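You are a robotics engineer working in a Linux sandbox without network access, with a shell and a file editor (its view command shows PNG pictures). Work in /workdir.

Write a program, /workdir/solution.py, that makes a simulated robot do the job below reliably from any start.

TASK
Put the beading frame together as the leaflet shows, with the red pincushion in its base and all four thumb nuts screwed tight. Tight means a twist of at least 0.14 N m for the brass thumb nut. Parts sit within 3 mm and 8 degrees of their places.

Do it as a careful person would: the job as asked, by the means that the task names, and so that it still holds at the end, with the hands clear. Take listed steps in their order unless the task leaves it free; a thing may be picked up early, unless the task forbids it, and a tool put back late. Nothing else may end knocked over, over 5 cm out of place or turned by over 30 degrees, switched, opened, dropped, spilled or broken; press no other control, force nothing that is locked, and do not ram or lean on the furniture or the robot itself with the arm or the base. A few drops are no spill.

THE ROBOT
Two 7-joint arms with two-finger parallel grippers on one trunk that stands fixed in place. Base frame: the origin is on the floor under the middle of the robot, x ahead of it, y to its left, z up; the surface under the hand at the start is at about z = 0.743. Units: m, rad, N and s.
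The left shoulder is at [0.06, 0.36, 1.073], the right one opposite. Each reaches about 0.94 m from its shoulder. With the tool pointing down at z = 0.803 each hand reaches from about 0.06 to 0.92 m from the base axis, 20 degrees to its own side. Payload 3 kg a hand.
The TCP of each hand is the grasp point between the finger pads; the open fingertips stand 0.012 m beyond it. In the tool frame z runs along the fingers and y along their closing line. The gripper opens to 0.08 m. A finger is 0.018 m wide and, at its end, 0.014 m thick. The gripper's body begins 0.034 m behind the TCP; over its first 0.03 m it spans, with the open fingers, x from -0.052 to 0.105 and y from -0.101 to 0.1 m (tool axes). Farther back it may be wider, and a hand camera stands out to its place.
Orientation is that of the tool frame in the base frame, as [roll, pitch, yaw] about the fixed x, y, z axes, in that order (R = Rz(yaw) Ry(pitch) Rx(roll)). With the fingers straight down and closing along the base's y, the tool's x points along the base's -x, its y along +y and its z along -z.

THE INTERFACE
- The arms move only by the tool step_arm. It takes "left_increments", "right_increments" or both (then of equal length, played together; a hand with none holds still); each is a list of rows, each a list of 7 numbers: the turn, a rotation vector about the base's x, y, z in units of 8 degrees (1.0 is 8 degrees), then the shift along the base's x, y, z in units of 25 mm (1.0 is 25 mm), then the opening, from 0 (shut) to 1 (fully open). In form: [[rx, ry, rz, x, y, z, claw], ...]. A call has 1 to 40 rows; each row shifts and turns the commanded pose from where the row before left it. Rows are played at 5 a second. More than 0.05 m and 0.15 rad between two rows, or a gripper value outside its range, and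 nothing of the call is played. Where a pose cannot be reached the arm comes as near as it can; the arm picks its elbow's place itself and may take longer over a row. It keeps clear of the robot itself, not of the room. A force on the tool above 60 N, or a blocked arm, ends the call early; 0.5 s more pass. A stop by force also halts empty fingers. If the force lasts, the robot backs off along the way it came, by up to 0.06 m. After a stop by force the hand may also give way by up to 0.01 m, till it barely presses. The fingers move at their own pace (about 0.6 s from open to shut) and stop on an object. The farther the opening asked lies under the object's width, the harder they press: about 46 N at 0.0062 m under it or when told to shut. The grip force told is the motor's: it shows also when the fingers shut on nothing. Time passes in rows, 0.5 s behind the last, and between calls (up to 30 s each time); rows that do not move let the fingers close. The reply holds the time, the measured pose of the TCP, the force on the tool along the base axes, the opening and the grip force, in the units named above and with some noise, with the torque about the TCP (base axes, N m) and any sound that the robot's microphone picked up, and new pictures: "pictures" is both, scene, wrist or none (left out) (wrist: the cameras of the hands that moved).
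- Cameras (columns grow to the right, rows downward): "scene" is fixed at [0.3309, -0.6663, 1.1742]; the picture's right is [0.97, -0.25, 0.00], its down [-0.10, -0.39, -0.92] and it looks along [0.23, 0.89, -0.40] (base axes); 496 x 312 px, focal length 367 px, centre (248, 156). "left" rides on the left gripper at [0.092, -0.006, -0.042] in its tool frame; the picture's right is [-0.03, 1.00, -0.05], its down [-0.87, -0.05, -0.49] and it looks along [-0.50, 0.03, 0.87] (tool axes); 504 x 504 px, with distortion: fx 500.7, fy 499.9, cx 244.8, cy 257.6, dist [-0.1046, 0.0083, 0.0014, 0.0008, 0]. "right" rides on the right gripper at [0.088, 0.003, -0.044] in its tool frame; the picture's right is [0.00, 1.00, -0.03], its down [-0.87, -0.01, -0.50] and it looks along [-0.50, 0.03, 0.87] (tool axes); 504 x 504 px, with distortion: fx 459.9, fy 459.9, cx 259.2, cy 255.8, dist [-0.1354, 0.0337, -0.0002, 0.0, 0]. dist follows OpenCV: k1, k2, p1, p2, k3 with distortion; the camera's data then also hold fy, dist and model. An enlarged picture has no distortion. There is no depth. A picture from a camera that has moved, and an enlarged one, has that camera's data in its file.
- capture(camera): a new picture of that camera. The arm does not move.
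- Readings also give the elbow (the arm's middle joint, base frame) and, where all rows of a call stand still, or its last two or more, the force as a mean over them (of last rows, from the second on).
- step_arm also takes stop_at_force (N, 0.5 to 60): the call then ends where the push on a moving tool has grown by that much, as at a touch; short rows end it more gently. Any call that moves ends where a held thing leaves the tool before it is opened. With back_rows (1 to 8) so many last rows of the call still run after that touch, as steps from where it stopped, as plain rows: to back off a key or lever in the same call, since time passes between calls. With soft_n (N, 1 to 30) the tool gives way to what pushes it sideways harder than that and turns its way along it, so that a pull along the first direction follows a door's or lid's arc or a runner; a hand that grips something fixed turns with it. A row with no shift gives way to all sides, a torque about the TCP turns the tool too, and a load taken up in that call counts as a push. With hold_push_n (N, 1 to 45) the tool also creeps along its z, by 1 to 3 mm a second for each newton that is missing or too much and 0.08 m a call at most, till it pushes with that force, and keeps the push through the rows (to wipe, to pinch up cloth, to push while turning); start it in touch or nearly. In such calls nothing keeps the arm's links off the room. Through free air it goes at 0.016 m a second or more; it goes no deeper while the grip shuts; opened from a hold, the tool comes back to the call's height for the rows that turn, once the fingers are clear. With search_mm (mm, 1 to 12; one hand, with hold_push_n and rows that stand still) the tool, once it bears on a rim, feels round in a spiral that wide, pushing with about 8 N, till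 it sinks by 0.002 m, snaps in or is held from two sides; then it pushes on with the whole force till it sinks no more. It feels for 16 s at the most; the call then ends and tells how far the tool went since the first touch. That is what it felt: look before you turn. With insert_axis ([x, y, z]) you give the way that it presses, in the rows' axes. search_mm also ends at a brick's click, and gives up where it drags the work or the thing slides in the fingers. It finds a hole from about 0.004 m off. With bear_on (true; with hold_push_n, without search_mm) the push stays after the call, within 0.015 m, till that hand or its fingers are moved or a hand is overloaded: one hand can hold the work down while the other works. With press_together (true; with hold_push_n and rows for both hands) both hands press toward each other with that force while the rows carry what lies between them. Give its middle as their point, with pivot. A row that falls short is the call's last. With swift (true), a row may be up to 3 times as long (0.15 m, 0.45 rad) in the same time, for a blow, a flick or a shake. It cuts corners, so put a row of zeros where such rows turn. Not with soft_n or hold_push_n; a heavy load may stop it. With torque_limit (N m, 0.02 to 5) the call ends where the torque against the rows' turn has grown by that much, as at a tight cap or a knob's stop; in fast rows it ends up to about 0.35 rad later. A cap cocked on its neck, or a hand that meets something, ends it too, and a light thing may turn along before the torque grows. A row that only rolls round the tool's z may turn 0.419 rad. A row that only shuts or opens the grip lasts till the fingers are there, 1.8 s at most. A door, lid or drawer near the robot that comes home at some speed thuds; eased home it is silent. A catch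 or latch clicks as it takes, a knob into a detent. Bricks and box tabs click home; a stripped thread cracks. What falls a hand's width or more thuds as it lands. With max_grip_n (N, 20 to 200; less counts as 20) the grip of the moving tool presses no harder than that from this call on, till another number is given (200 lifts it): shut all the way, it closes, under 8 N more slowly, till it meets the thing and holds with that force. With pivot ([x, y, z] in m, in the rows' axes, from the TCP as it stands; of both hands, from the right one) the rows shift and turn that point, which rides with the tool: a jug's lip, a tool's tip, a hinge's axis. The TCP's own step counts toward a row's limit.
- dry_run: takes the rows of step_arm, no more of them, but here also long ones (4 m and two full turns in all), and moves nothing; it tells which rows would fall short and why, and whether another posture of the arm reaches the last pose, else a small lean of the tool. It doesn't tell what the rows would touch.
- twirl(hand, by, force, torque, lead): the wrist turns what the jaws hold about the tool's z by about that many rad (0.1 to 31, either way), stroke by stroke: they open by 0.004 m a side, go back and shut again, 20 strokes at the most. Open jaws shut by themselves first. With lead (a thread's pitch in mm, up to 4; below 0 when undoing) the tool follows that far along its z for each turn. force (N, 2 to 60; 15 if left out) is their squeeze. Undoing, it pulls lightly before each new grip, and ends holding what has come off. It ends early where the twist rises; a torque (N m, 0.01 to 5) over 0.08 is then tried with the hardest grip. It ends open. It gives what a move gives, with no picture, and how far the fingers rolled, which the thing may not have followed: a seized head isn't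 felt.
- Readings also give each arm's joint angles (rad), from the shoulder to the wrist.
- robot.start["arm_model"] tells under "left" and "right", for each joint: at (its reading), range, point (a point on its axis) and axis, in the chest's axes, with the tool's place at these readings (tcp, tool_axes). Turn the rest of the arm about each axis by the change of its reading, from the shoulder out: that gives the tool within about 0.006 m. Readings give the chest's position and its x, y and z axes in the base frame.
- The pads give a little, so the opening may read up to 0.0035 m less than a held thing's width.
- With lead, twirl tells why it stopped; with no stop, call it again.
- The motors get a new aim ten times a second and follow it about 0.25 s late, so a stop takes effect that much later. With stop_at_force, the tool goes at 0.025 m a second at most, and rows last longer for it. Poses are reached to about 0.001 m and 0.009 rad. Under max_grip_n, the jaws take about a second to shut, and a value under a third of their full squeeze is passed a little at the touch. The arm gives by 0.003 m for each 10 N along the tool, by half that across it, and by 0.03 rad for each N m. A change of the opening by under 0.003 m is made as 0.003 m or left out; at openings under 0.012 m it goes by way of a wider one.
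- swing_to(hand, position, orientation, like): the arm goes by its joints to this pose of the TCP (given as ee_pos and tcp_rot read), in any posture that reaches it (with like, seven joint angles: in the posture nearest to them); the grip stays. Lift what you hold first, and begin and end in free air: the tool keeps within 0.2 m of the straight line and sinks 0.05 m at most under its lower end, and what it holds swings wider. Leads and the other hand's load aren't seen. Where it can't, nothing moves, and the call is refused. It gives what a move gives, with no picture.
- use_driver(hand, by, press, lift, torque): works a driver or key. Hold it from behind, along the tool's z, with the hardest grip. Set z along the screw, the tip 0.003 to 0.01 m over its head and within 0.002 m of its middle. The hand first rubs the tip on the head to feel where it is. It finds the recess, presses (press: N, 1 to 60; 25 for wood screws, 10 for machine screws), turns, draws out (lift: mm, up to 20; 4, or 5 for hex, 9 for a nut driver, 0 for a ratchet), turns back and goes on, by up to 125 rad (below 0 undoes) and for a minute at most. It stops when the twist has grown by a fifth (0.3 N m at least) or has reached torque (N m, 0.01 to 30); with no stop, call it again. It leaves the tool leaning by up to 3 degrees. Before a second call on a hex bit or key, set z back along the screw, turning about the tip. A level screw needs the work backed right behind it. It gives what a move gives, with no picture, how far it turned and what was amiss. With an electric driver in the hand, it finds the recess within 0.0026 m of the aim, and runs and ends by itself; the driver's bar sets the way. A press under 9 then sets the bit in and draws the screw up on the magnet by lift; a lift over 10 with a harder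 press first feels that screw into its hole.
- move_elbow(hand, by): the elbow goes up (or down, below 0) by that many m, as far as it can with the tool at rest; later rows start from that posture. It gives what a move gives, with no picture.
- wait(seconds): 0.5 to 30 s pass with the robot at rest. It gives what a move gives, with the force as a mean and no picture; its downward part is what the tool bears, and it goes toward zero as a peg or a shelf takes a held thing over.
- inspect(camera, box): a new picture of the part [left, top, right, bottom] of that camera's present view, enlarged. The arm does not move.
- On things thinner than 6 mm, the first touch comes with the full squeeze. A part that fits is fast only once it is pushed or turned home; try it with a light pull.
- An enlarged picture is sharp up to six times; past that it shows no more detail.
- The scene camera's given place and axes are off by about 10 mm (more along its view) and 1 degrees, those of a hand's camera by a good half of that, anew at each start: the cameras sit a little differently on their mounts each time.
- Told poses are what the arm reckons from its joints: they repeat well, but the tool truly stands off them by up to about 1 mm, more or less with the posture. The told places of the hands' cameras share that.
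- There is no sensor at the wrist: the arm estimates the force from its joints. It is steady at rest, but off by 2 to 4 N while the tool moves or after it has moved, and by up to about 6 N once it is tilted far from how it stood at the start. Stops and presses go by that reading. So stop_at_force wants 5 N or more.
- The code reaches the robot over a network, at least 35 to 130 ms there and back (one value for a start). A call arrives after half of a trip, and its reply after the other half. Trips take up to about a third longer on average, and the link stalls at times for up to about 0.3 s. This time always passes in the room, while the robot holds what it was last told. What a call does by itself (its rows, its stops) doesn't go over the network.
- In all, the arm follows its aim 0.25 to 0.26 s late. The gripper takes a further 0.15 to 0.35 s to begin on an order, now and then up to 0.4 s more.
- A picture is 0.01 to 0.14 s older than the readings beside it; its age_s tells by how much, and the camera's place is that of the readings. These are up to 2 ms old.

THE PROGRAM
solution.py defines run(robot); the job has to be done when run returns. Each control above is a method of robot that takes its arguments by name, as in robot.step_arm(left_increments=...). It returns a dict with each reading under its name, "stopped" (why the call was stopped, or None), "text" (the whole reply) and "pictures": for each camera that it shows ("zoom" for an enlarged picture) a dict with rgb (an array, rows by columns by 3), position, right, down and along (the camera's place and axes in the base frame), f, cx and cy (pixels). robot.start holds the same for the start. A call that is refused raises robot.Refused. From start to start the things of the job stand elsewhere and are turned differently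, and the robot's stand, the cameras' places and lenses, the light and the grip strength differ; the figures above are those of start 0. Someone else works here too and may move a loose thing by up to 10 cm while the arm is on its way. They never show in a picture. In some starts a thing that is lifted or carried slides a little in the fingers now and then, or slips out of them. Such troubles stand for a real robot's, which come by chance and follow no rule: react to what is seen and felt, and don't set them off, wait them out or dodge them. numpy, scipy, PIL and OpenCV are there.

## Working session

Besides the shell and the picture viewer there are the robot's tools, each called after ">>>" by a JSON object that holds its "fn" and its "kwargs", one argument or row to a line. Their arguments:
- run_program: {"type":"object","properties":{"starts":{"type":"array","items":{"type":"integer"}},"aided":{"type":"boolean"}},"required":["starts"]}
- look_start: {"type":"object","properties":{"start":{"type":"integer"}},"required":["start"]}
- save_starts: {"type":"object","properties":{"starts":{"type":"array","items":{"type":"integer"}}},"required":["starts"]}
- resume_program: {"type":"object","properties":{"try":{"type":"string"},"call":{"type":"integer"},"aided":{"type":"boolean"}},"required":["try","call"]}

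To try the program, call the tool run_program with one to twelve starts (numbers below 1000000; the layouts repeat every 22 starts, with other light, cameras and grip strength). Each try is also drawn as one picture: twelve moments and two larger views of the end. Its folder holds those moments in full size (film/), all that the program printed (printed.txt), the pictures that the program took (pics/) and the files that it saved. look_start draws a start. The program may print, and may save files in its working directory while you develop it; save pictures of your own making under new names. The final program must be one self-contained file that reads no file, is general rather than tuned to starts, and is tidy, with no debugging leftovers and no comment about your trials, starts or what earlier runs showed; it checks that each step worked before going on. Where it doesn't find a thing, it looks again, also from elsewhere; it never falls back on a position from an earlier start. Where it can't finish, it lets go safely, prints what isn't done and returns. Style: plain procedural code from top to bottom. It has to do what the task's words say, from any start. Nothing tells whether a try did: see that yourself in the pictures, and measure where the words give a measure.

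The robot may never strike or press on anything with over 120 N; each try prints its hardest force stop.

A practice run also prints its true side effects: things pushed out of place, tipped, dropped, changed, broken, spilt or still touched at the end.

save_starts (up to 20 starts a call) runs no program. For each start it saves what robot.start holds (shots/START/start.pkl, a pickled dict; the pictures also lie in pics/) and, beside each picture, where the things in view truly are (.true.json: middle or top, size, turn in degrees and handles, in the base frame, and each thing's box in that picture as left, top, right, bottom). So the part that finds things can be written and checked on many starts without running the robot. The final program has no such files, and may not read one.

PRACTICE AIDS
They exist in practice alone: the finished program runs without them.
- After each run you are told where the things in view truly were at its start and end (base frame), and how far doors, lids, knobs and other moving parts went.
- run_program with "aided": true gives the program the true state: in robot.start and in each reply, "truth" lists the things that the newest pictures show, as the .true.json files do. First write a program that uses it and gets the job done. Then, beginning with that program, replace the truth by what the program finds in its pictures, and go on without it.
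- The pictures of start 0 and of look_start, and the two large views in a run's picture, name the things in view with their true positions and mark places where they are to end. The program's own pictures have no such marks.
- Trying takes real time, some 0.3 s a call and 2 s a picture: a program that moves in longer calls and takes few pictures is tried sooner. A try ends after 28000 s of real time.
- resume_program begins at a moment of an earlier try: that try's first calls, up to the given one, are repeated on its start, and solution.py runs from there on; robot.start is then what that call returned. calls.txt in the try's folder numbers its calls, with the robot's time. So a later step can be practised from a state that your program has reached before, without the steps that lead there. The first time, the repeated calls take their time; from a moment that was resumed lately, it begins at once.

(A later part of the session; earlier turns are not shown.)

```bash
cd /workdir && cat src/65_plan.py
```

```text
# ---------------------------------------------------------------- choosing hand, grasp and stopovers

# Per kind, in millimetres and degrees: the width between the pads, the points to hold, how far the TCP may
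# stay short of them, the greatest lean about the closing line, and the turns about the part's length.
HOLDS = {
    "cushion": (43, [(0, 0, 19)], [2], 180, [0]),
    "leg": (20, [(0, 0, z) for z in (48, 30, 12)], [3, 7, 10], 120, [0]),
    "slat": (24, [(x, 0, 0) for x in (-36, -18, 0, 18, 36)], [3, 8.5], 45, [0, -90, 90]),
    "roller": (22, [(x, 0, 0) for x in (-52, -30, 0, 30, 52)], [3], 45, np.arange(-90, 91, 7.5)),
    "nut": (26, [(0, 0, 5.5), (0, 0, -5.5)], [2, 4.5], 180, [0]),
}
# The turns from upright in which a part may be set down on the way, and in which it then comes to rest.
STOPOVERS = {"cushion": [(67, 67), (88, 88), (110, 88), (180, 180)], "leg": [(0, 0), (90, 90)], "slat": [(0, 0), (63, 0)],
             "roller": [(0, 0)], "nut": [(0, 0), (22.5, 0), (90, 90), (105, 90), (180, 180)]}
HOPELESS = 50.0
THREAD_LENGTH = 0.006


def symmetries(kind):
    spins = turn(np.arange(FOLDS[kind])[:, None] * -2 * np.pi / FOLDS[kind] * Z)
    return pose(rot=np.concatenate([spins, spins @ turn(np.pi * X)]) if kind in ("slat", "roller") else spins)


def blinded(job, kind, grasp):
    """The share of the hand camera's view that a part covers when it is held so."""
    camera, solids = grasp @ camera_in_tool(job, "left"), job["shapes"][kind]["solids"]
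    rays = np.multiply.outer(np.arange(0.02, 0.12, 0.005), unit(grid(np.linspace(-0.45, 0.45, 13), np.linspace(-0.4, 0.3, 5), [1])))
    return 1.0 if distance_to(solids, place_of(camera)) < 0.025 else (distance_to(solids, apply(camera, rays)) < 0.002).any(0).mean()


def out_of_sight(job, kind, grasp):
    """From 0 to 1: how little the hand cameras see of a part that is held so."""
    counts = [in_picture(job["lens"][hand], raw_pixels(job, hand, grasp, points)).sum() for hand in HANDS
              for points in visible_edges(job["shapes"][kind], pose(), place_of(grasp @ camera_in_tool(job, hand)))[:1]]
    return np.clip((30 - min(counts)) / 18, 0, 1)


def list_grasps(job, kind):
    """The tool's poses in the part's frame, the widths that the fingers meet there, and what speaks against each."""
    width, points, shorts, lean, rolls = HOLDS[kind]
    grasps = []
    for point, short, pitch, roll in itertools.product(points, shorts, np.arange(-lean, lean + 1, 7.5), rolls):
        rot = turn(roll * DEG * X) @ turn(pitch * DEG * Y) @ DOWN
        tool = pose((np.multiply(point, job["scale"]) - short * rot[:, 2]) * MM, rot)
        room = distance_to(job["shapes"][kind]["solids"], apply(tool, PALM)).min()
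        if room > (0.012 if kind in ("slat", "roller") else 0.002) and (blind := blinded(job, kind, tool)) < 0.75:
            dislike = 0.04 * short + 0.02 * (points[0][2] - point[2] if kind == "leg" else abs(point[0])) + 5 * max(blind - 0.55, 0)
            grasps.append((tool, (10 if kind == "slat" and roll else width) * MM * job["scale"],
                           dislike + (0 if kind == "nut" else 0.6 * out_of_sight(job, kind, tool))))
    return [np.array(column) for column in zip(*grasps)]


def in_the_way(relief, points):
    """From 0 to 1: how surely the points lie in something. The highest cells count little, as the pictures mostly leave them open."""
    return np.interp(-room_under(points, relief["heights"], relief), (0, 0.006, 0.021, 0.027), (0, 1, 1, 0.15))


def finger_costs(tools, widths, maps, floor):
    """What speaks against lowering the open fingers at each tool pose, and the opening that suits it best."""
    costs, spares = [], np.array([0.014, 0.009, 0.005])
    shut = finger_points(0.0)
    sides = np.sign(finger_points(1.0)) * Y
    for spare in spares:
        fingers = apply(tools, shut + sides * (widths + spare)[:, None, None] / 2)
        cost = 30 * (0.014 - spare) + HOPELESS * (fingers[..., 2].min(-1) < floor)
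        cost += 20 * (room_under(fingers, maps["parts"]) < 0).mean(-1) + 3 * (room_under(fingers, maps["near parts"]) < 0).mean(-1)
        if "close" in maps:
            cost += 3.5 * np.tanh(3.5 * in_the_way(maps["close"], fingers[:, shut[:, 2] > 0]).mean(-1))
        costs.append(cost)
    return np.min(costs, axis=0), widths + spares[np.argmin(costs, axis=0)]


def tool_costs(hand, tools, widths, maps, floor):
    """What speaks against each tool pose, and the opening to go with it."""
    costs, openings = np.full((2, *tools.shape[:-2]), HOPELESS)
    able = (tools[..., 2, 2] < -0.17) & (abs(tools[..., 2, 1]) < 0.72)
    able[able] = strain(hand, tools[able]) < 1
    tools = tools[able]
    palm = apply(tools, PALM)
    widths, floor = (np.broadcast_to(values, able.shape)[able] for values in (widths, floor))
    cost, openings[able] = finger_costs(tools, widths, maps, floor)
    cost += 1.5 * (1 + tools[:, 2, 2]) + 0.3 * length(tools[:, :2, 2]) + 1.5 * abs(tools[:, 2, 1])
    cost += 9 * np.maximum(0.77 + tools[:, 2, 2], 0) + np.interp(strain(hand, tools), (0.2, 0.6, 0.9, 1), (0, 0.3, 0.75, 1.5))
    for room, wanted, steep in ((room_under(palm, maps["near parts"]), 0.003, 0.002), (room_under(palm, maps["things"]), 0.015, 0.02),
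                                (room_under(arm_points(hand, tools), maps["arm"]), 0.025, 0.02)):
        cost += (np.maximum(wanted - room.min(-1), 0) / steep) ** 2
    costs[able] = np.where(cost < 6, cost, HOPELESS)
    return costs, openings


def grasp_table(job, kind, frame, maps):
    """Tool poses (copy, grasp) on a part at that pose, with their costs and openings (hand, copy, grasp)."""
    grasps, widths, dislike = job["grasps"][kind]
    tools = frame @ symmetries(kind)[:, None] @ grasps
    floor = apply(frame, job["shapes"][kind]["points"])[:, 2].min()
    if kind in ("slat", "roller"):
        # There is room under these on the legs, and between the rails of their tray.
        floor = floor - (0.03 if floor > job["table"] + 0.07 else 0.008 * (abs(grasps[:, 0, 3]) < 0.024))
    floor = np.maximum(floor, job["table"]) + 0.5 * MM
    costs, openings = np.swapaxes([tool_costs(hand, tools, widths, maps, floor) for hand in HANDS], 0, 1)
    return tools, costs + dislike, openings


def free_spots(job, kind, maps):
    """A few bare places in front of the work where a part can be set down for a new grasp."""
    bare = np.maximum(maps["parts"], job["things"])[::5, ::5] < job["table"] + 0.008
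    room, places = ndimage.distance_transform_edt(bare) * 5 * MAP["cell"], cell_places(MAP)[::5, ::5]
    ahead = max(0.46, job["base"][0, 3] - 0.24)
    unfit = (room < length(job["shapes"][kind]["points"][:, :2]).max() + 0.025) | (places[..., 0] < ahead - 0.07)
    misfits = [length(places - (ahead, aside)) + 1.5 * np.maximum(0.13 - room, 0) + 10 * unfit for aside in (0, -0.22, 0.22)]
    return [at_height(places.reshape(-1, 2)[misfit.argmin()], job["table"]) for misfit in misfits if misfit.min() < 10]


def list_stopovers(job, kind, maps):
    """Poses for setting a part down, the poses it then rests in, and the costs (hand, grasp) at both."""
    stopovers = []
    for spot, (set_down, rest) in itertools.product(free_spots(job, kind, maps), STOPOVERS[kind]):
        for heading in np.arange(0, 360 / (FOLDS[kind] if set_down % 180 == 0 else 1), 45):
            frames = [resting(job["shapes"][kind], turn(heading * DEG * Z) @ turn(tilt * DEG * X), spot) for tilt in (set_down, rest)]
            costs = [grasp_table(job, kind, frame, maps)[1].min(1) for frame in frames[:1 + (set_down != rest)]]
            stopovers.append((*frames, costs[0] + 2.5 + 0.5 * (set_down != rest), costs[-1]))
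    return stopovers


def stroke_lengths(costs):
    """For how many further steps of clockwise turn each grasp of a nut (hand, copy, grasp) stays possible."""
    return np.cumprod([np.roll(costs < 4, -step, axis=1) for step in range(17)], axis=0).sum(0) - 1


def entry_frame(job, seat):
    """Where a part is let go: in its seat or, for a nut, at the start of the thread."""
    return shifted(seat_frame(job, seat), THREAD_LENGTH * Z * (seat["kind"] == "nut"))


def seat_costs(job, seat):
    tools, costs, _ = grasp_table(job, seat["kind"], entry_frame(job, seat), job["maps"])
    if seat["kind"] == "nut":
        costs += 3 / np.maximum(stroke_lengths(costs), 0.5)
    return (costs + [0.4 * mistrust(job, hand, tools) for hand in HANDS]).min(1)


def best_move(job, part, seat, maps, onward):
    """The cheapest way to take the part to one of the onward places (costs, pose to set down in, pose at rest)."""
    tools, costs, openings = grasp_table(job, part["kind"], part["frame"], maps)
    costs += [mistrust(job, hand, tools) for hand in HANDS]
    totals = costs.min(1) + np.array([option[0] for option in onward])
    option, hand, grasp = np.unravel_index(totals.argmin(), totals.shape)
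    copy = costs[hand, :, grasp].argmin()
    return {"cost": totals.min(), "part": part, "seat": seat, "hand": HANDS[hand], "tool": tools[copy, grasp],
            "opening": openings[hand, copy, grasp], "width": job["grasps"][part["kind"]][1][grasp],
            "stopover": onward[option][1:], "onward": onward, "rough": False}


def loss_by_waiting(job, part, stage):
    """How much harder the part will be to grasp once the first kinds of parts, that many, are in their seats."""
    kinds = list(COUNTS)[:stage]
    then = [other for other in job["loose"] + assembled(job) if other["kind"] not in kinds]
    then += [{"kind": seat["kind"], "frame": seat_frame(job, seat)} for seat in job["seats"] if seat["kind"] in kinds]
    now, later = (grasp_table(job, part["kind"], part["frame"], obstacles(job, part, parts))[1].min() for parts in (None, then))
    return np.clip(later - now, 0, 4)


def plan_clearing(job):
    """A move that sets aside a part which the growing frame would shut in, or None."""
    for part in job["loose"]:
        if part["kind"] in ("slat", "roller", "nut") and loss_by_waiting(job, part, list(COUNTS).index(part["kind"])) > 1.8:
            stopovers = [(putting, down, rest) for down, rest, putting, _ in list_stopovers(job, part["kind"], job["maps"])]
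            if stopovers and (plan := best_move(job, part, None, obstacles(job, part), stopovers))["cost"] < HOPELESS:
                return plan
    return None


def astray(job, part):
    """Whether a part has come to lie in a new place, where it may be in the way of the others."""
    return not any(same_part(part, first) for first in job["first_seen"])


def plan_move(job, parts, seats):
    """Which of the parts to take next, toward which of the seats, and how. Far seats come first."""
    kind = seats[0]["kind"]
    around = [obstacles(job, part) for part in parts]
    goals = [[(seat_costs(job, seat),)] for seat in seats]
    urgency = [loss_by_waiting(job, part, list(COUNTS).index(kind) + 1) + 8 * astray(job, part) for part in parts]
    for with_stopovers in (False, True):
        stopovers, plans = list_stopovers(job, kind, job["maps"]) if with_stopovers else [], []
        for seat, goal in zip(seats, goals):
            onward = goal
            for _ in range(3):
                later = np.min([option[0] for option in onward], axis=0)
                onward = goal + [(putting + (taking + later).min(), down, rest) for down, rest, putting, taking in stopovers]
            plans.append([best_move(job, part, seat, maps, onward) for part, maps in zip(parts, around)])
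        costs = np.array([[plan["cost"] for plan in row] for row in plans])
        order = costs + 1 - urgency - 40 * np.array([seat_frame(job, seat)[:1, 3] for seat in seats]) * (kind in ("leg", "roller"))
        order[linear_sum_assignment(np.minimum(costs, 6))] -= 1
        row, column = np.unravel_index(order.argmin(), order.shape)
        if costs[row, column] < 3.5 and costs.min(1).max() < HOPELESS and urgency[column] > max(urgency) - 4:
            break
    return plans[row][column]


def plan_rolling(job, part):
    """A move that lifts a roller and sets it back, turned toward holes up by as much as the hand can lean."""
    frame, (grasps, widths, _), maps = part["frame"], job["grasps"]["roller"], obstacles(job, part)
    rest = frame @ pose(rot=turn(-np.clip(wrap(np.arctan2(frame[2, 1], frame[2, 2]), np.pi), -32 * DEG, 32 * DEG) * X))
    down, grasps = shifted(rest, max(job["table"] + 0.026 - rest[2, 3], 0.003) * Z), symmetries("roller")[:, None] @ grasps
    slanted = abs((frame @ grasps)[..., 2, 1]) > 0.07
    costs = [tool_costs(hand, down @ grasps, widths, maps, job["table"])[0] + HOPELESS * slanted for hand in HANDS]
    return best_move(job, part, None, maps, [(np.min(costs, axis=1), down, rest)])


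def plan_pinch(job, part, maps):
    """A move that only gets a part out of a tight place: it is pinched from any side, however it turns in that."""
    kind, skin = part["kind"], skin_of(job, part)[::11]
    leans = grid(np.arange(0, 360, 7.5), np.arange(-67.5, 68, 7.5), (-20, 0, 20)) * DEG
    rots = Rotation.from_euler("ZYX", leans).as_matrix() @ DOWN
    tools, widths = [], []
    for point in apply(part["frame"], np.multiply([(0, 0, 0)] if kind == "nut" else HOLDS[kind][1], MM * job["scale"])):
        x, y, _ = np.moveaxis((skin[length(skin - point) < 0.035] - point) @ rots, -1, 0)
        for short in (0.001, 0.004, 0.007):
            tools.append(pose(point - short * unit(rots[:, :, 2] - Z), rots))
            widths.append(2 * (abs(y) * (abs(x) < 0.011)).max(-1))
    tools, widths = np.concatenate(tools), np.concatenate(widths)
    costs, openings = np.swapaxes([tool_costs(hand, tools, widths, maps, max(skin[:, 2].min(), job["table"])) for hand in HANDS], 0, 1)
    askew = widths / (HOLDS[kind][0] * MM)
    costs += [mistrust(job, hand, tools) + 2 * askew + HOPELESS * (askew > 1.5) + 3 * abs(tools[:, 2, 1]) for hand in HANDS]
    hand, best = np.unravel_index((costs + 100 * tools[:, 2, 3]).argmin(), costs.shape)
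    return {"cost": costs[hand, best], "part": part, "seat": None, "hand": HANDS[hand], "tool": tools[best],
            "opening": openings[hand, best], "width": widths[best], "stopover": (), "rough": True}


def plan_rake(job, part, maps):
    """A stroke with shut fingers that draws a nut toward the open table, from behind it or else by pressing on its top."""
    levels, ways = skin_of(job, part)[:, 2], ring(24)
    top, close = at_height(middle_of(job, part), levels.max()), maps["close"]
    close = {**close, "heights": np.where(length(cell_places(close) - top[:2]) < 0.016, levels.min(), close["heights"])}
    lanes = at_height(top + np.array([ahead * ways + aside * np.cross(Z, ways)
                                      for ahead, aside in grid(np.linspace(0.012, 0.04, 8), (-0.01, 0, 0.01))]), levels.min() + 0.003)
    blocked = np.maximum(room_under(lanes, maps["parts"]) < 0, in_the_way(close, lanes)).mean(0)
    rots = Rotation.from_euler("ZY", grid(np.arange(0, 360, 15), np.arange(-48, 49, 12)) * DEG).as_matrix() @ DOWN
    lowest_edges = 0.012 * rots[:, :, 2] - 0.009 * rots[:, :, 0] * np.sign(rots[:, 2:, 0].round(3))
    starts = pose([top - 0.034 * ways - 0.007 * Z, top - 0.002 * ways] - lowest_edges[:, None, None], rots[:, None, None])
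    tools = shifted(starts, np.multiply.outer([[(0, 0)], [(0.027, 0.018)], [(0.054, 0.036)]], ways))
    costs = np.array([tool_costs(hand, tools, 0.0, {**maps, "close": close}, levels.min())[0].max(0) + mistrust(job, hand, tools[-1])
                      for hand in HANDS]) + [[2.5], [3.5]] + 10 * blocked - ways @ unit(unit(top - place_of(job["base"])) - X)
    hand, *best = np.unravel_index(costs.argmin(), costs.shape)
    return {"cost": costs.min(), "part": part, "hand": HANDS[hand], "tool": tools[(0, *best)], "end": tools[(-1, *best)]}


def plan_next(job, parts, seats):
    """The next move. A roller that has rolled over is first turned back, and a seat that is too far is
    reached by taking the roller from the nearer seat anew, with a slanted hand."""
    plan, detours = plan_move(job, parts, seats), []
    if plan["part"]["kind"] == "roller":
        nearer = [part for part in assembled(job) if part["kind"] == "roller" and part["frame"][0, 3] < seat_frame(job, seats[0])[0, 3]]
        if abs(plan["part"]["frame"][2, 1]) > 0.35:
            detours.append(plan_rolling(job, plan["part"]))
        if nearer and plan["cost"] >= HOPELESS:
            detours.append(plan_move(job, nearer, seats))
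    return next((detour for detour in detours if detour["cost"] < HOPELESS), plan)
```

```bash
cd /workdir && cat src/70_act.py
```

```text
# ---------------------------------------------------------------- keeping track of the parts

SEEN = 0.3


def part_points(job, part, margin=0.008):
    """The corners of a box round the part."""
    points = job["shapes"][part["kind"]]["points"]
    return apply(part["frame"], grid(*zip(points.min(0) - margin, points.max(0) + margin)))


def covers_near(job, place, but=None):
    """The other parts that may hide something at the place."""
    return [(job["shapes"][part["kind"]]["solids"], part["frame"]) for part in assembled(job)[1:]
            if part["kind"] != but and distance_to(job["shapes"][part["kind"]]["solids"], apply(inverse(part["frame"]), place)) < 0.05]


def wanted(job, kind):
    """How many parts of that kind should be lying about."""
    return sum(seat["kind"] == kind and not seat["filled"] for seat in job["seats"]) - bool(job["held"] and job["held"]["kind"] == kind)


def best_of(job, parts, spare=0):
    """The most convincing of the parts, as many of each kind as should be lying about."""
    return [part for kind in COUNTS for part in [part for part in ranked(parts) if part["kind"] == kind][:wanted(job, kind) + spare]]


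def locate_base(job, views, guesses):
    """Takes the base to be at that one of the guesses where the pictures show it best, with what is on it."""
    shape = built_shape(job)
    frame, score = max((fit(views_of(views, place_of(guess)), shape, guess, (8, 6, 4, 3, 2, 2), SLACK["base"])
                        for guess in [job["base"]] + guesses if length(place_of(guess - job["base"])) < 0.2), key=lambda found: found[1])
    if score > 1.2 * SEEN:
        spin = wrap(turn_vector(rot_of(frame) @ rot_of(job["base"]).T)[2], np.pi)
        job["base"] = pose(at_height(place_of(frame), job["base"][2, 3]), turn(spin * Z) @ rot_of(job["base"]))


def take_stock(job, views, corner, size):
    """Replaces what was known about the base and the loose parts in that region by what the pictures show."""
    def covered(part):
        place = middle_of(job, part)
        inside = np.all(abs(place[:2] - corner - np.divide(size, 2)) < np.divide(size, 2) - 0.03)
        return inside and place[2] < job["table"] + 0.085 and len(views_of(views, place)) > 1

    sightings = search(job, views, ["base"] + [kind for kind in COUNTS if wanted(job, kind)], corner, size)
    if covered(assembled(job)[0]):
        locate_base(job, views, [found["frame"] for found in sightings if found["kind"] == "base" and covered(found)][:3])
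    known = [part for part in job["loose"] if not covered(part)]
    fresh = [found for found in sightings if found["kind"] != "base" and found["score"] > 0.7 * SEEN]
    fresh = ranked(improved(job, views, found) for found in best_of(job, distinct(job, fresh, assembled(job) + known), spare=2))
    fresh = [{**found, "frame": levelled(job, found["kind"], found["frame"])} for found in distinct(job, fresh, assembled(job) + known)
             if found["score"] > SEEN and not misleading(job, found)]
    job["loose"] = best_of(job, known + fresh)
    for part in job["loose"]:
        unmap(job, part)
    job["maps"] = obstacles(job)


def look_over_table(job, views):
    map_things(job, views)
    take_stock(job, views, (0.22, -0.7), (0.8, 1.6))


def look_over(job, hand, place, remap=False):
    """Looks again at everything round the place and, if asked, at where the table is bare there."""
    park(job, OTHER[hand])
    region = at_height(place, job["table"] + 0.02) + grid((-0.15, 0, 0.15), (-0.15, 0, 0.15), [0])
    views = look_at(job, hand, [region], rot_of(job["aim"][hand]), 7 if remap else 4, nearest=0.4)
    if remap:
        near = length(cell_places(MAP) - place[:2]) < 0.15
        job["things"][near] = np.minimum(job["things"], heights_in(job, views))[near]
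    take_stock(job, views, place[:2] - 0.256, (0.512, 0.512))


def forget(job, part):
    job["loose"] = [other for other in job["loose"] if other is not part]


def failures_at(job, part):
    """Which of the tool poses at which something has gone wrong lie at the part's middle."""
    return np.array([length(place_of(tool) - middle_of(job, part)) < 0.018 for _, tool in job["failures"]], bool)


def doubt(job, part):
    job["mistaken"].append((part["kind"], middle_of(job, part)))


def misleading(job, sighting):
    """Whether a sighting like this one has twice proved wrong."""
    return sum(kind == sighting["kind"] and length(middle_of(job, sighting) - place) < 0.015 for kind, place in job["mistaken"]) > 1


# ---------------------------------------------------------------- taking a part

def way_out(tool):
    """The steepest direction in which the open fingers slide off a part."""
    return unit(Z - tool[2, 1] * tool[:3, 1])


def raised(hand, tool, by):
    return within_reach(hand, shifted(tool, way_out(tool) * by))


def study(job, hand, part, rot):
    """Finds a part's exact pose in close pictures. Gives the height maps for grasping it."""
    kind = part["kind"]
    views = look_at(job, hand, [part_points(job, part, 0.03 if kind == "nut" else 0.012)], rot, 3,
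                    nearest=0.26 if kind in ("slat", "roller") else 0.18)
    frame, score = examine(job, views, kind, part["frame"])
    if score < SEEN + 0.1 * (kind in ("slat", "roller")):
        doubt(job, part)
        forget(job, part)
        if len(job["mistaken"]) % 3:
            look_over(job, hand, middle_of(job, part))
        else:
            look_over_table(job, survey(job)[0])
        raise RuntimeError(f"the {kind} is not where it was seen")
    part.update(frame=frame, close_score=score)
    job["maps"], maps = obstacles(job), obstacles(job, part)
    if kind == "nut" or kind in ("leg", "cushion") and frame[2, 2] < 0.9:
        maps["close"] = measure_relief(views, new_area(middle_of(job, part)[:2] - 0.06, (0.12, 0.12), 1.5 * MM), job["table"], 0.045)
    return maps


def reconsider(job, part, seat):
    """No move will do: looks at the part closely, then gets it out of its tight place or else maps anew what is in the way."""
    seat_free = not seat or seat_costs(job, seat).min() < HOPELESS
    place = middle_of(job, part) if seat_free else place_of(seat_frame(job, seat))
    hand = HANDS[int(place[1] < 0)]
    if seat_free:
        park(job, OTHER[hand])
        first_look, maps = "close_score" not in part, study(job, hand, part, DOWN)
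        if first_look:
            return None
        ways = [(pick, plan_pinch(job, part, maps))] + ([(rake, plan_rake(job, part, maps))] if part["kind"] == "nut" else [])
        action, plan = min(ways, key=lambda way: way[1]["cost"])
        if part["close_score"] < 1.25 * SEEN:
            doubt(job, part)
        elif plan["cost"] < HOPELESS:
            return action(job, plan)
    look_over(job, hand, place, remap=True)
    raise RuntimeError(f"the {part['kind']} cannot be brought to its place")


def rake(job, plan):
    """Draws a nut along the table with shut fingers and looks whether it has come along."""
    hand, start, end = plan["hand"], plan["tool"], plan["end"]
    park(job, OTHER[hand])
    job["opening"][hand] = 0.0
    with attempt(job, hand, end):
        travel(job, hand, raised(hand, start, 0.03))
        if not settle(job, hand, shifted(start, 0.015 * Z), MM, stop_at_force=8):
            move(job, hand, start, stop_at_force=8)
        if job["aim"][hand][2, 3] < start[2, 3] + 0.004:
            move(job, hand, shifted(start, -0.0025 * Z), exact=False)
            move(job, hand, shifted(end, -0.0025 * Z), stop_at_force=15)
        back_off(job, hand, [raised(hand, job["aim"][hand], by) for by in (0.004, 0.02, 0.06)])
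        look_over(job, hand, place_of(end))
        if any(same_part(plan["part"], part) for part in job["loose"]):
            raise RuntimeError("the nut did not follow the fingers")


def dodged(plan, maps):
    """The planned tool pose, moved a little along the pads where that gives the fingers more room."""
    asides = np.array([0, -0.004, 0.004])
    tools = shifted(plan["tool"], np.outer(asides, unit(np.cross(plan["tool"][:3, 1], Z))))
    return tools[np.argmin(finger_costs(tools, np.full(3, plan["width"]), maps, 0.0)[0] + 40 * abs(asides))]


def close_on(job, plan):
    """Lowers the open fingers round the part and shuts them."""
    hand, tool, kind = plan["hand"], plan["tool"], plan["part"]["kind"]
    if settle(job, hand, raised(hand, tool, 0.024), 0.6 * MM, stop_at_force=10) or move(job, hand, tool, stop_at_force=10):
        if job["aim"][hand][2, 3] - tool[2, 3] > (0.005 if plan["rough"] else 0.003):
            move(job, hand, raised(hand, tool, 0.06))
            raise RuntimeError(f"something kept the fingers from the {kind}")
        move(job, hand, shifted(job["aim"][hand], 0.5 * MM * Z))
    set_opening(job, hand, 0.0, max_grip_n=20 if kind == "cushion" else 200)
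    least = 0.006 if plan["rough"] else plan["width"] - (0.02 if kind == "cushion" else 0.0045)
    if not least < job["now"][hand + "_grip_width"] < plan["width"] + 0.002:
        set_opening(job, hand, plan["opening"])
        move(job, hand, raised(hand, tool, 0.06))
        raise RuntimeError(f"the fingers did not close on the {kind} as they should")


def take(job, plan):
    """Looks at the part closely, chooses the grasp anew and picks the part up."""
    hand, part, kind = plan["hand"], plan["part"], plan["part"]["kind"]
    park(job, OTHER[hand])
    set_opening(job, hand, FULL_OPENING)
    onward = [(costs + HOPELESS * (np.array(HANDS) != hand)[:, None], *poses) for costs, *poses in plan["onward"]]
    maps = study(job, hand, part, rot_of(plan["tool"]))
    plan = best_move(job, part, plan["seat"], maps, onward)
    if plan["cost"] >= HOPELESS:
        raise RuntimeError(f"the {kind} lies otherwise than it seemed")
    pick(job, {**plan, "tool": dodged(plan, maps)} if kind == "nut" and abs(part["frame"][2, 2]) > 0.97 else plan)


def pick(job, plan):
    """Makes sure that the part still lies there, grasps it and lifts it."""
    hand, tool, part, kind = plan["hand"], plan["tool"], plan["part"], plan["part"]["kind"]
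    park(job, OTHER[hand])
    job["opening"][hand] = plan["opening"]
    with attempt(job, hand, tool):
        travel(job, hand, raised(hand, tool, 0.06))
    view = picture(job, hand, part_points(job, part))
    frame, score = fit([view], job["shapes"][kind], part["frame"], (3, 2, 1, 1), [0.01] * 3 + [0.002] * 3)
    if score < 0.6 * SEEN or length(place_of(frame) - place_of(part["frame"])) > 0.004:
        look_over(job, hand, place_of(tool))
        raise RuntimeError(f"the {kind} has moved")
    with attempt(job, hand, tool):
        close_on(job, plan)
    job["failures"] = list(itertools.compress(job["failures"], ~failures_at(job, part)))
    forget(job, part)
    part.get("seat", {}).update(filled=False, done=False)
    job["held"] = {"hand": hand, "kind": kind, "width": job["now"][hand + "_grip_width"], "seat": plan["seat"], "tries": 0,
                   "frame": squared(job, kind, inverse(tool_pose(job, hand)) @ part["frame"]), "stopover": plan["stopover"]}
    job["maps"] = obstacles(job)
    follow(job, hand, within_reach(hand, shifted(tool, np.outer((0.004, 0.01, 0.018, 0.03, 0.045, 0.06), Z))))
    check_hold(job)


def squared(job, kind, frame):
    """A part's pose in the tool after the closing fingers have centred it and turned it to lie against them."""
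    rot, middle = rot_of(frame), job["shapes"][kind]["solids"][0][1]
    if kind in ("leg", "slat"):
        side = rot[:, abs(rot[1]).argmax()]
        rot = turn(turn_between(side, np.sign(side[1]) * Y)) @ rot
    elif kind != "cushion":
        axis = rot[:, 0 if kind == "roller" else 2]
        rot = turn(turn_between(axis, unit(axis * [1, 0, 1]))) @ rot
    return pose(apply(frame, middle) * [1, 0, 1] - rot @ middle, rot)


def edges_in_view(view, shape, frame):
    return shows(view, visible_edges(shape, frame, place_of(view["frame"]))[0]).sum()


def fit_hold(job, view, tool, kind, frame):
    """A held part's pose in a picture. It has most likely sunk between the pads, but may also have turned."""
    shape, up = job["shapes"][kind], way_out(tool)
    pivot = inverse(frame) @ pose(place_of(tool), np.c_[np.cross(tool[:3, 1], up), tool[:3, 1], up])
    if kind == "roller":
        pivot[1:3, 3] = 0
    if kind == "cushion":
        across, squeeze = pivot[:3, 1], 1 - job["held"]["width"] / (HOLDS[kind][0] * MM * job["scale"])
        shape = {**shape, "points": shape["points"] - squeeze * np.outer(shape["points"] @ across, across),
                 "solids": [(form, middle, half * [1 - squeeze, 1 - squeeze, 1]) for form, middle, half in shape["solids"]]}
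    enough = 0.7 * edges_in_view(view, shape, frame)
    if enough < 8:
        return frame, 0.0
    roll = 0.05 if kind == "roller" else 0.003
    guesses = [(change, (2, 2, 1.5, 1.3), (roll, 0.002, 0.005, 0.0001, 0.0006, 0.002), 5 * abs(change[5]))
               for change in grid([0], [0], [0], [0], [0], np.arange(2.5, -11, -2.5) * MM)]
    if FOLDS[kind] < 24 or job["held"]["tries"] > 1:
        rolls, sideways = ((-0.25, 0, 0.25), [0]) if kind == "roller" else ([0], (-0.006, 0, 0.006))
        guesses += [(change, (5, 4, 3, 2, 1.5, 1.3), (4 * roll, 0.1, 0.005, 0.0015, 0.0006, 0.003), 0.13 + 4 * abs(change[3]))
                    for change in grid(rolls, (-0.15, 0, 0.15), [0], sideways, [0], (0, -0.004))]
    found = [(*fit([view], shape, nudged(frame @ pivot, change) @ inverse(pivot), reaches, slack, pivot=pivot), unlikely)
             for change, reaches, slack, unlikely in guesses]
    return max(found, key=lambda result: result[1] * min(edges_in_view(view, shape, result[0]) / enough, 1) - result[2])[:2]


def check_hold(job):
    """Measures how the part sits in the fingers, since it may have slid."""
    held, hand = job["held"], job["held"]["hand"]
    view = picture(job, hand, part_points(job, {**held, "frame": tool_pose(job, hand) @ held["frame"]}, 0.005), of_load=True)
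    tool = tool_pose(job, hand)
    held["frame"] = inverse(tool) @ fit_hold(job, view, tool, held["kind"], tool @ held["frame"])[0]


# ---------------------------------------------------------------- setting a part down

# How far above its seat a part first meets its socket or stud, in millimetres.
ENTRY = {"cushion": 15, "leg": 16, "slat": 28, "roller": 18, "nut": 0}


def carrying_poses(job, target):
    """The tool poses that would bring the held part to the target or a pose like it, and their costs."""
    held = job["held"]
    tools = target @ symmetries(held["kind"]) @ inverse(held["frame"])
    costs = tool_costs(held["hand"], tools, held["width"], job["maps"], job["table"] - 2 * MM)[0]
    if held["kind"] == "nut" and not held["stopover"]:
        costs = costs + 3 / np.maximum(stroke_lengths(costs[None])[0], 0.5)
    costs = costs + 0.4 * mistrust(job, held["hand"], tools)
    return tools, costs + 0.05 * length(turn_vector(rot_of(tools) @ rot_of(job["aim"][held["hand"]]).T))


def carrying_pose(job, target):
    tools, costs = carrying_poses(job, target)
    if costs.min() >= HOPELESS:
        raise RuntimeError(f"the {job['held']['kind']} cannot be brought there as it is held")
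    return tools[costs.argmin()]


def back_off(job, hand, path):
    """Leaves a contact, in which the arm's aim may have come to differ from its pose."""
    follow(job, hand, path, exact=False)
    job["aim"][hand] = tool_pose(job, hand)


def let_go(job, hand, kind):
    job.update(held=None, maps=obstacles(job))
    set_opening(job, hand, HOLDS[kind][0] * MM * job["scale"] + 0.009, exact=False)
    back_off(job, hand, [raised(hand, job["aim"][hand], by) for by in (0, 0.008, 0.02, 0.04, 0.06)])


def legs_under(job, seat):
    """The seats of the legs whose studs go through the part in that seat."""
    legs = [other for other in job["seats"] if other["kind"] == "leg"]
    studs = at_height(apply(inverse(seat["local"]), [place_of(leg["local"]) for leg in legs]), 0.0)
    return list(itertools.compress(legs, distance_to(job["shapes"][seat["kind"]]["solids"], studs) < 0))


def measure_seat(job, hand, seat, rot):
    """The exact pose for the part in that seat, from close pictures of its socket or its studs."""
    frame, scale = seat_frame(job, seat), job["scale"]
    box = grid(*[(-0.02, 0.02)] * 3)
    if seat["kind"] in ("cushion", "leg"):
        views = look_at(job, hand, [place_of(frame) + box * [1, 1, 0.2]], rot, 2)
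        base, score = fit(views, rims_only(job["shapes"]["base"]), job["base"], (5, 3, 2, 1, 0.7, 0.5),
                          (1e-6, 1e-6, 0.003, 0.004, 0.004, 0.002), pivot=seat["local"])
        found = base @ seat["local"]
    else:
        legs = [seat_frame(job, leg) for leg in legs_under(job, seat)]
        views = look_at(job, hand, [apply(leg, 0.075 * scale * Z) + box for leg in legs], rot, 2, nearest=0.08 + 0.07 * len(legs))
        tips, scores = zip(*(measure_stud(job, views[index::len(legs)], leg) for index, leg in enumerate(legs)))
        spin = wrap(turn_between(frame[:3, 0], (tips[-1] - tips[0]) * [1, 1, 0])[2], np.pi)
        found = pose(np.mean(tips, axis=0) + (seat["local"][2, 3] - STUD_TIP * scale) * Z, turn(spin * Z) @ rot_of(frame))
        score = min(scores)
    if score < 0.8 * SEEN:
        look_over(job, hand, place_of(job["base"]))
        raise RuntimeError(f"the place for the {seat['kind']} is not where it was")
    return found


def measure_stud(job, views, leg):
    """The tip of a leg's stud, and how plainly the pictures show it with what is round it."""
    tip = pose(STUD_TIP * job["scale"] * Z)
    covers = covers_near(job, place_of(leg @ tip), but="leg")
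    rollers = [part["frame"] for part in assembled(job) if part["kind"] == "roller" and length(place_of(part["frame"] - leg)[:2]) < 0.11]
    shape, guess = (job["shapes"]["roller"], rollers[0]) if rollers else (job["shapes"]["leg"], leg)
    found, score = fit(views, shape, guess, (5, 4, 3, 2, 1, 0.7), [0.02] * 3 + [0.004, 0.004, 0.002],
                       () if rollers else covers, inverse(guess) @ leg @ tip)
    leg = shifted(leg, apply(found @ inverse(guess), place_of(leg @ tip)) - place_of(leg @ tip))
    stud = only(job["shapes"]["leg"], job["shapes"]["leg"]["points"][:, 2] > 0.062 * job["scale"])
    return place_of(fit(views, stud, leg, (1.5, 1, 0.7, 0.5), [0.01] * 3 + [0.001] * 3, covers, tip)[0] @ tip), score


def lower(job, tool, target, entry):
    """Lowers the held part till it bears. If it stops at its way in, tries it turned a little, then feels for the way."""
    hand = job["held"]["hand"]
    for aim in spun(tool, place_of(target), (0, 0.014, -0.014, 0)):
        if not settle(job, hand, shifted(aim, (entry + 0.004) * Z), stop_at_force=8):
            move(job, hand, shifted(aim, -0.01 * Z), stop_at_force=8)
        if not entry or not entry - 0.005 < job["aim"][hand][2, 3] - tool[2, 3] < entry + 0.008:
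            break
        move(job, hand, shifted(job["aim"][hand], 0.007 * Z))
    if entry and 0.005 < job["aim"][hand][2, 3] - tool[2, 3] < entry + 0.015:
        follow(job, hand, [job["aim"][hand]] * 4, hold_push_n=8, search_mm=4 + job["held"]["tries"], insert_axis=[0, 0, -1])
    return tool_pose(job, hand)[2, 3] - tool[2, 3] < 0.006


def mount(job):
    """Puts the held part into its seat and makes sure that it sits there."""
    held = job["held"]
    hand, kind, seat = held["hand"], held["kind"], held["seat"]
    lift, entry = THREAD_LENGTH * Z * (kind == "nut"), ENTRY[kind] * MM * job["scale"]
    target = shifted(measure_seat(job, hand, seat, rot_of(carrying_pose(job, entry_frame(job, seat)))), lift)
    tool = carrying_pose(job, target)
    with attempt(job, hand, tool):
        travel(job, hand, within_reach(hand, shifted(tool, (entry + 0.025) * Z)))
        check_hold(job)
        tool = carrying_pose(job, target)
        if not lower(job, tool, target, entry):
            back_off(job, hand, tool_path(hand, job["aim"][hand], within_reach(hand, shifted(tool, (entry + 0.03) * Z))))
            raise RuntimeError(f"the {kind} did not go home")
    seat.update(filled=True, done=kind != "nut", turned=0.0, twists=[], doubts=0)
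    try:
        if kind == "nut":
            seat["turned"] = start_thread(job, target)
    finally:
        let_go(job, hand, kind)
    if kind != "nut":
        check_seat(job, hand, seat)


def check_seat(job, hand, seat):
    part = seated_part(job, seat)
    views = look_at(job, hand, [part_points(job, part)], rot_of(job["aim"][hand]), 2,
                    nearest=0.26 if part["kind"] in ("slat", "roller") else 0.17)
    frame, score = fit(views, job["shapes"][part["kind"]], part["frame"], (5, 4, 3, 2, 1, 0.7), SLACK[part["kind"]])
    if length(place_of(frame - part["frame"])[:2]) > 0.0035:
        look_over(job, hand, place_of(job["base"]))
        frame, score = fit(views, job["shapes"][part["kind"]], seat_frame(job, seat), (5, 4, 3, 2, 1, 0.7), SLACK[part["kind"]])
    off = inverse(seat_frame(job, seat)) @ frame
    if score < 0.8 * SEEN or length(place_of(off)) > 0.005 or off[2, 2] < np.cos(10 * DEG):
        job["loose"].append({"kind": part["kind"], "frame": frame, "score": SEEN})
        give_up_seat(job, seat)


def give_up_seat(job, seat):
    seat.update(filled=False, done=False)
    job.update(last_seen=place_of(seat_frame(job, seat)), searches=0)
    raise RuntimeError(f"the {seat['kind']} does not sit in its place")


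def spare_stopover(job):
    """A pose in which the held part can be set down however it sits in the fingers, and the pose it may rest in."""
    held, shape = job["held"], job["shapes"][job["held"]["kind"]]
    options = [(down, rest, -rest[2, 2]) for down, rest, *_ in list_stopovers(job, held["kind"], job["maps"])]
    for spot, heading, lean in itertools.product(free_spots(job, held["kind"], job["maps"]), range(0, 360, 45), range(-30, 31, 10)):
        down = resting(shape, turn(heading * DEG * Z) @ turn(lean * DEG * Y) @ DOWN @ rot_of(held["frame"]), spot)
        options.append((down, down, 6 + 200 * (down[2, 3] - job["table"])))
    if not options:
        raise RuntimeError(f"there is no bare place for the {held['kind']}")
    return min(options, key=lambda option: carrying_poses(job, option[0])[1].min() + option[2])[:2]


def set_aside(job):
    """Sets the held part down on a bare place of the table, from where it can be taken anew."""
    held = job["held"]
    hand, kind = held["hand"], held["kind"]
    if not held["stopover"] or carrying_poses(job, held["stopover"][0])[1].min() >= HOPELESS:
        held["stopover"] = spare_stopover(job)
    down, rest = held["stopover"]
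    travel(job, hand, shifted(carrying_pose(job, down), 0.035 * Z))
    check_hold(job)
    move(job, hand, shifted(carrying_pose(job, down), 0.02 * Z))
    move(job, hand, shifted(job["aim"][hand], -0.026 * Z), stop_at_force=7)
    job["loose"].append({"kind": kind, "frame": rest, "score": 0.6})
    let_go(job, hand, kind)
```

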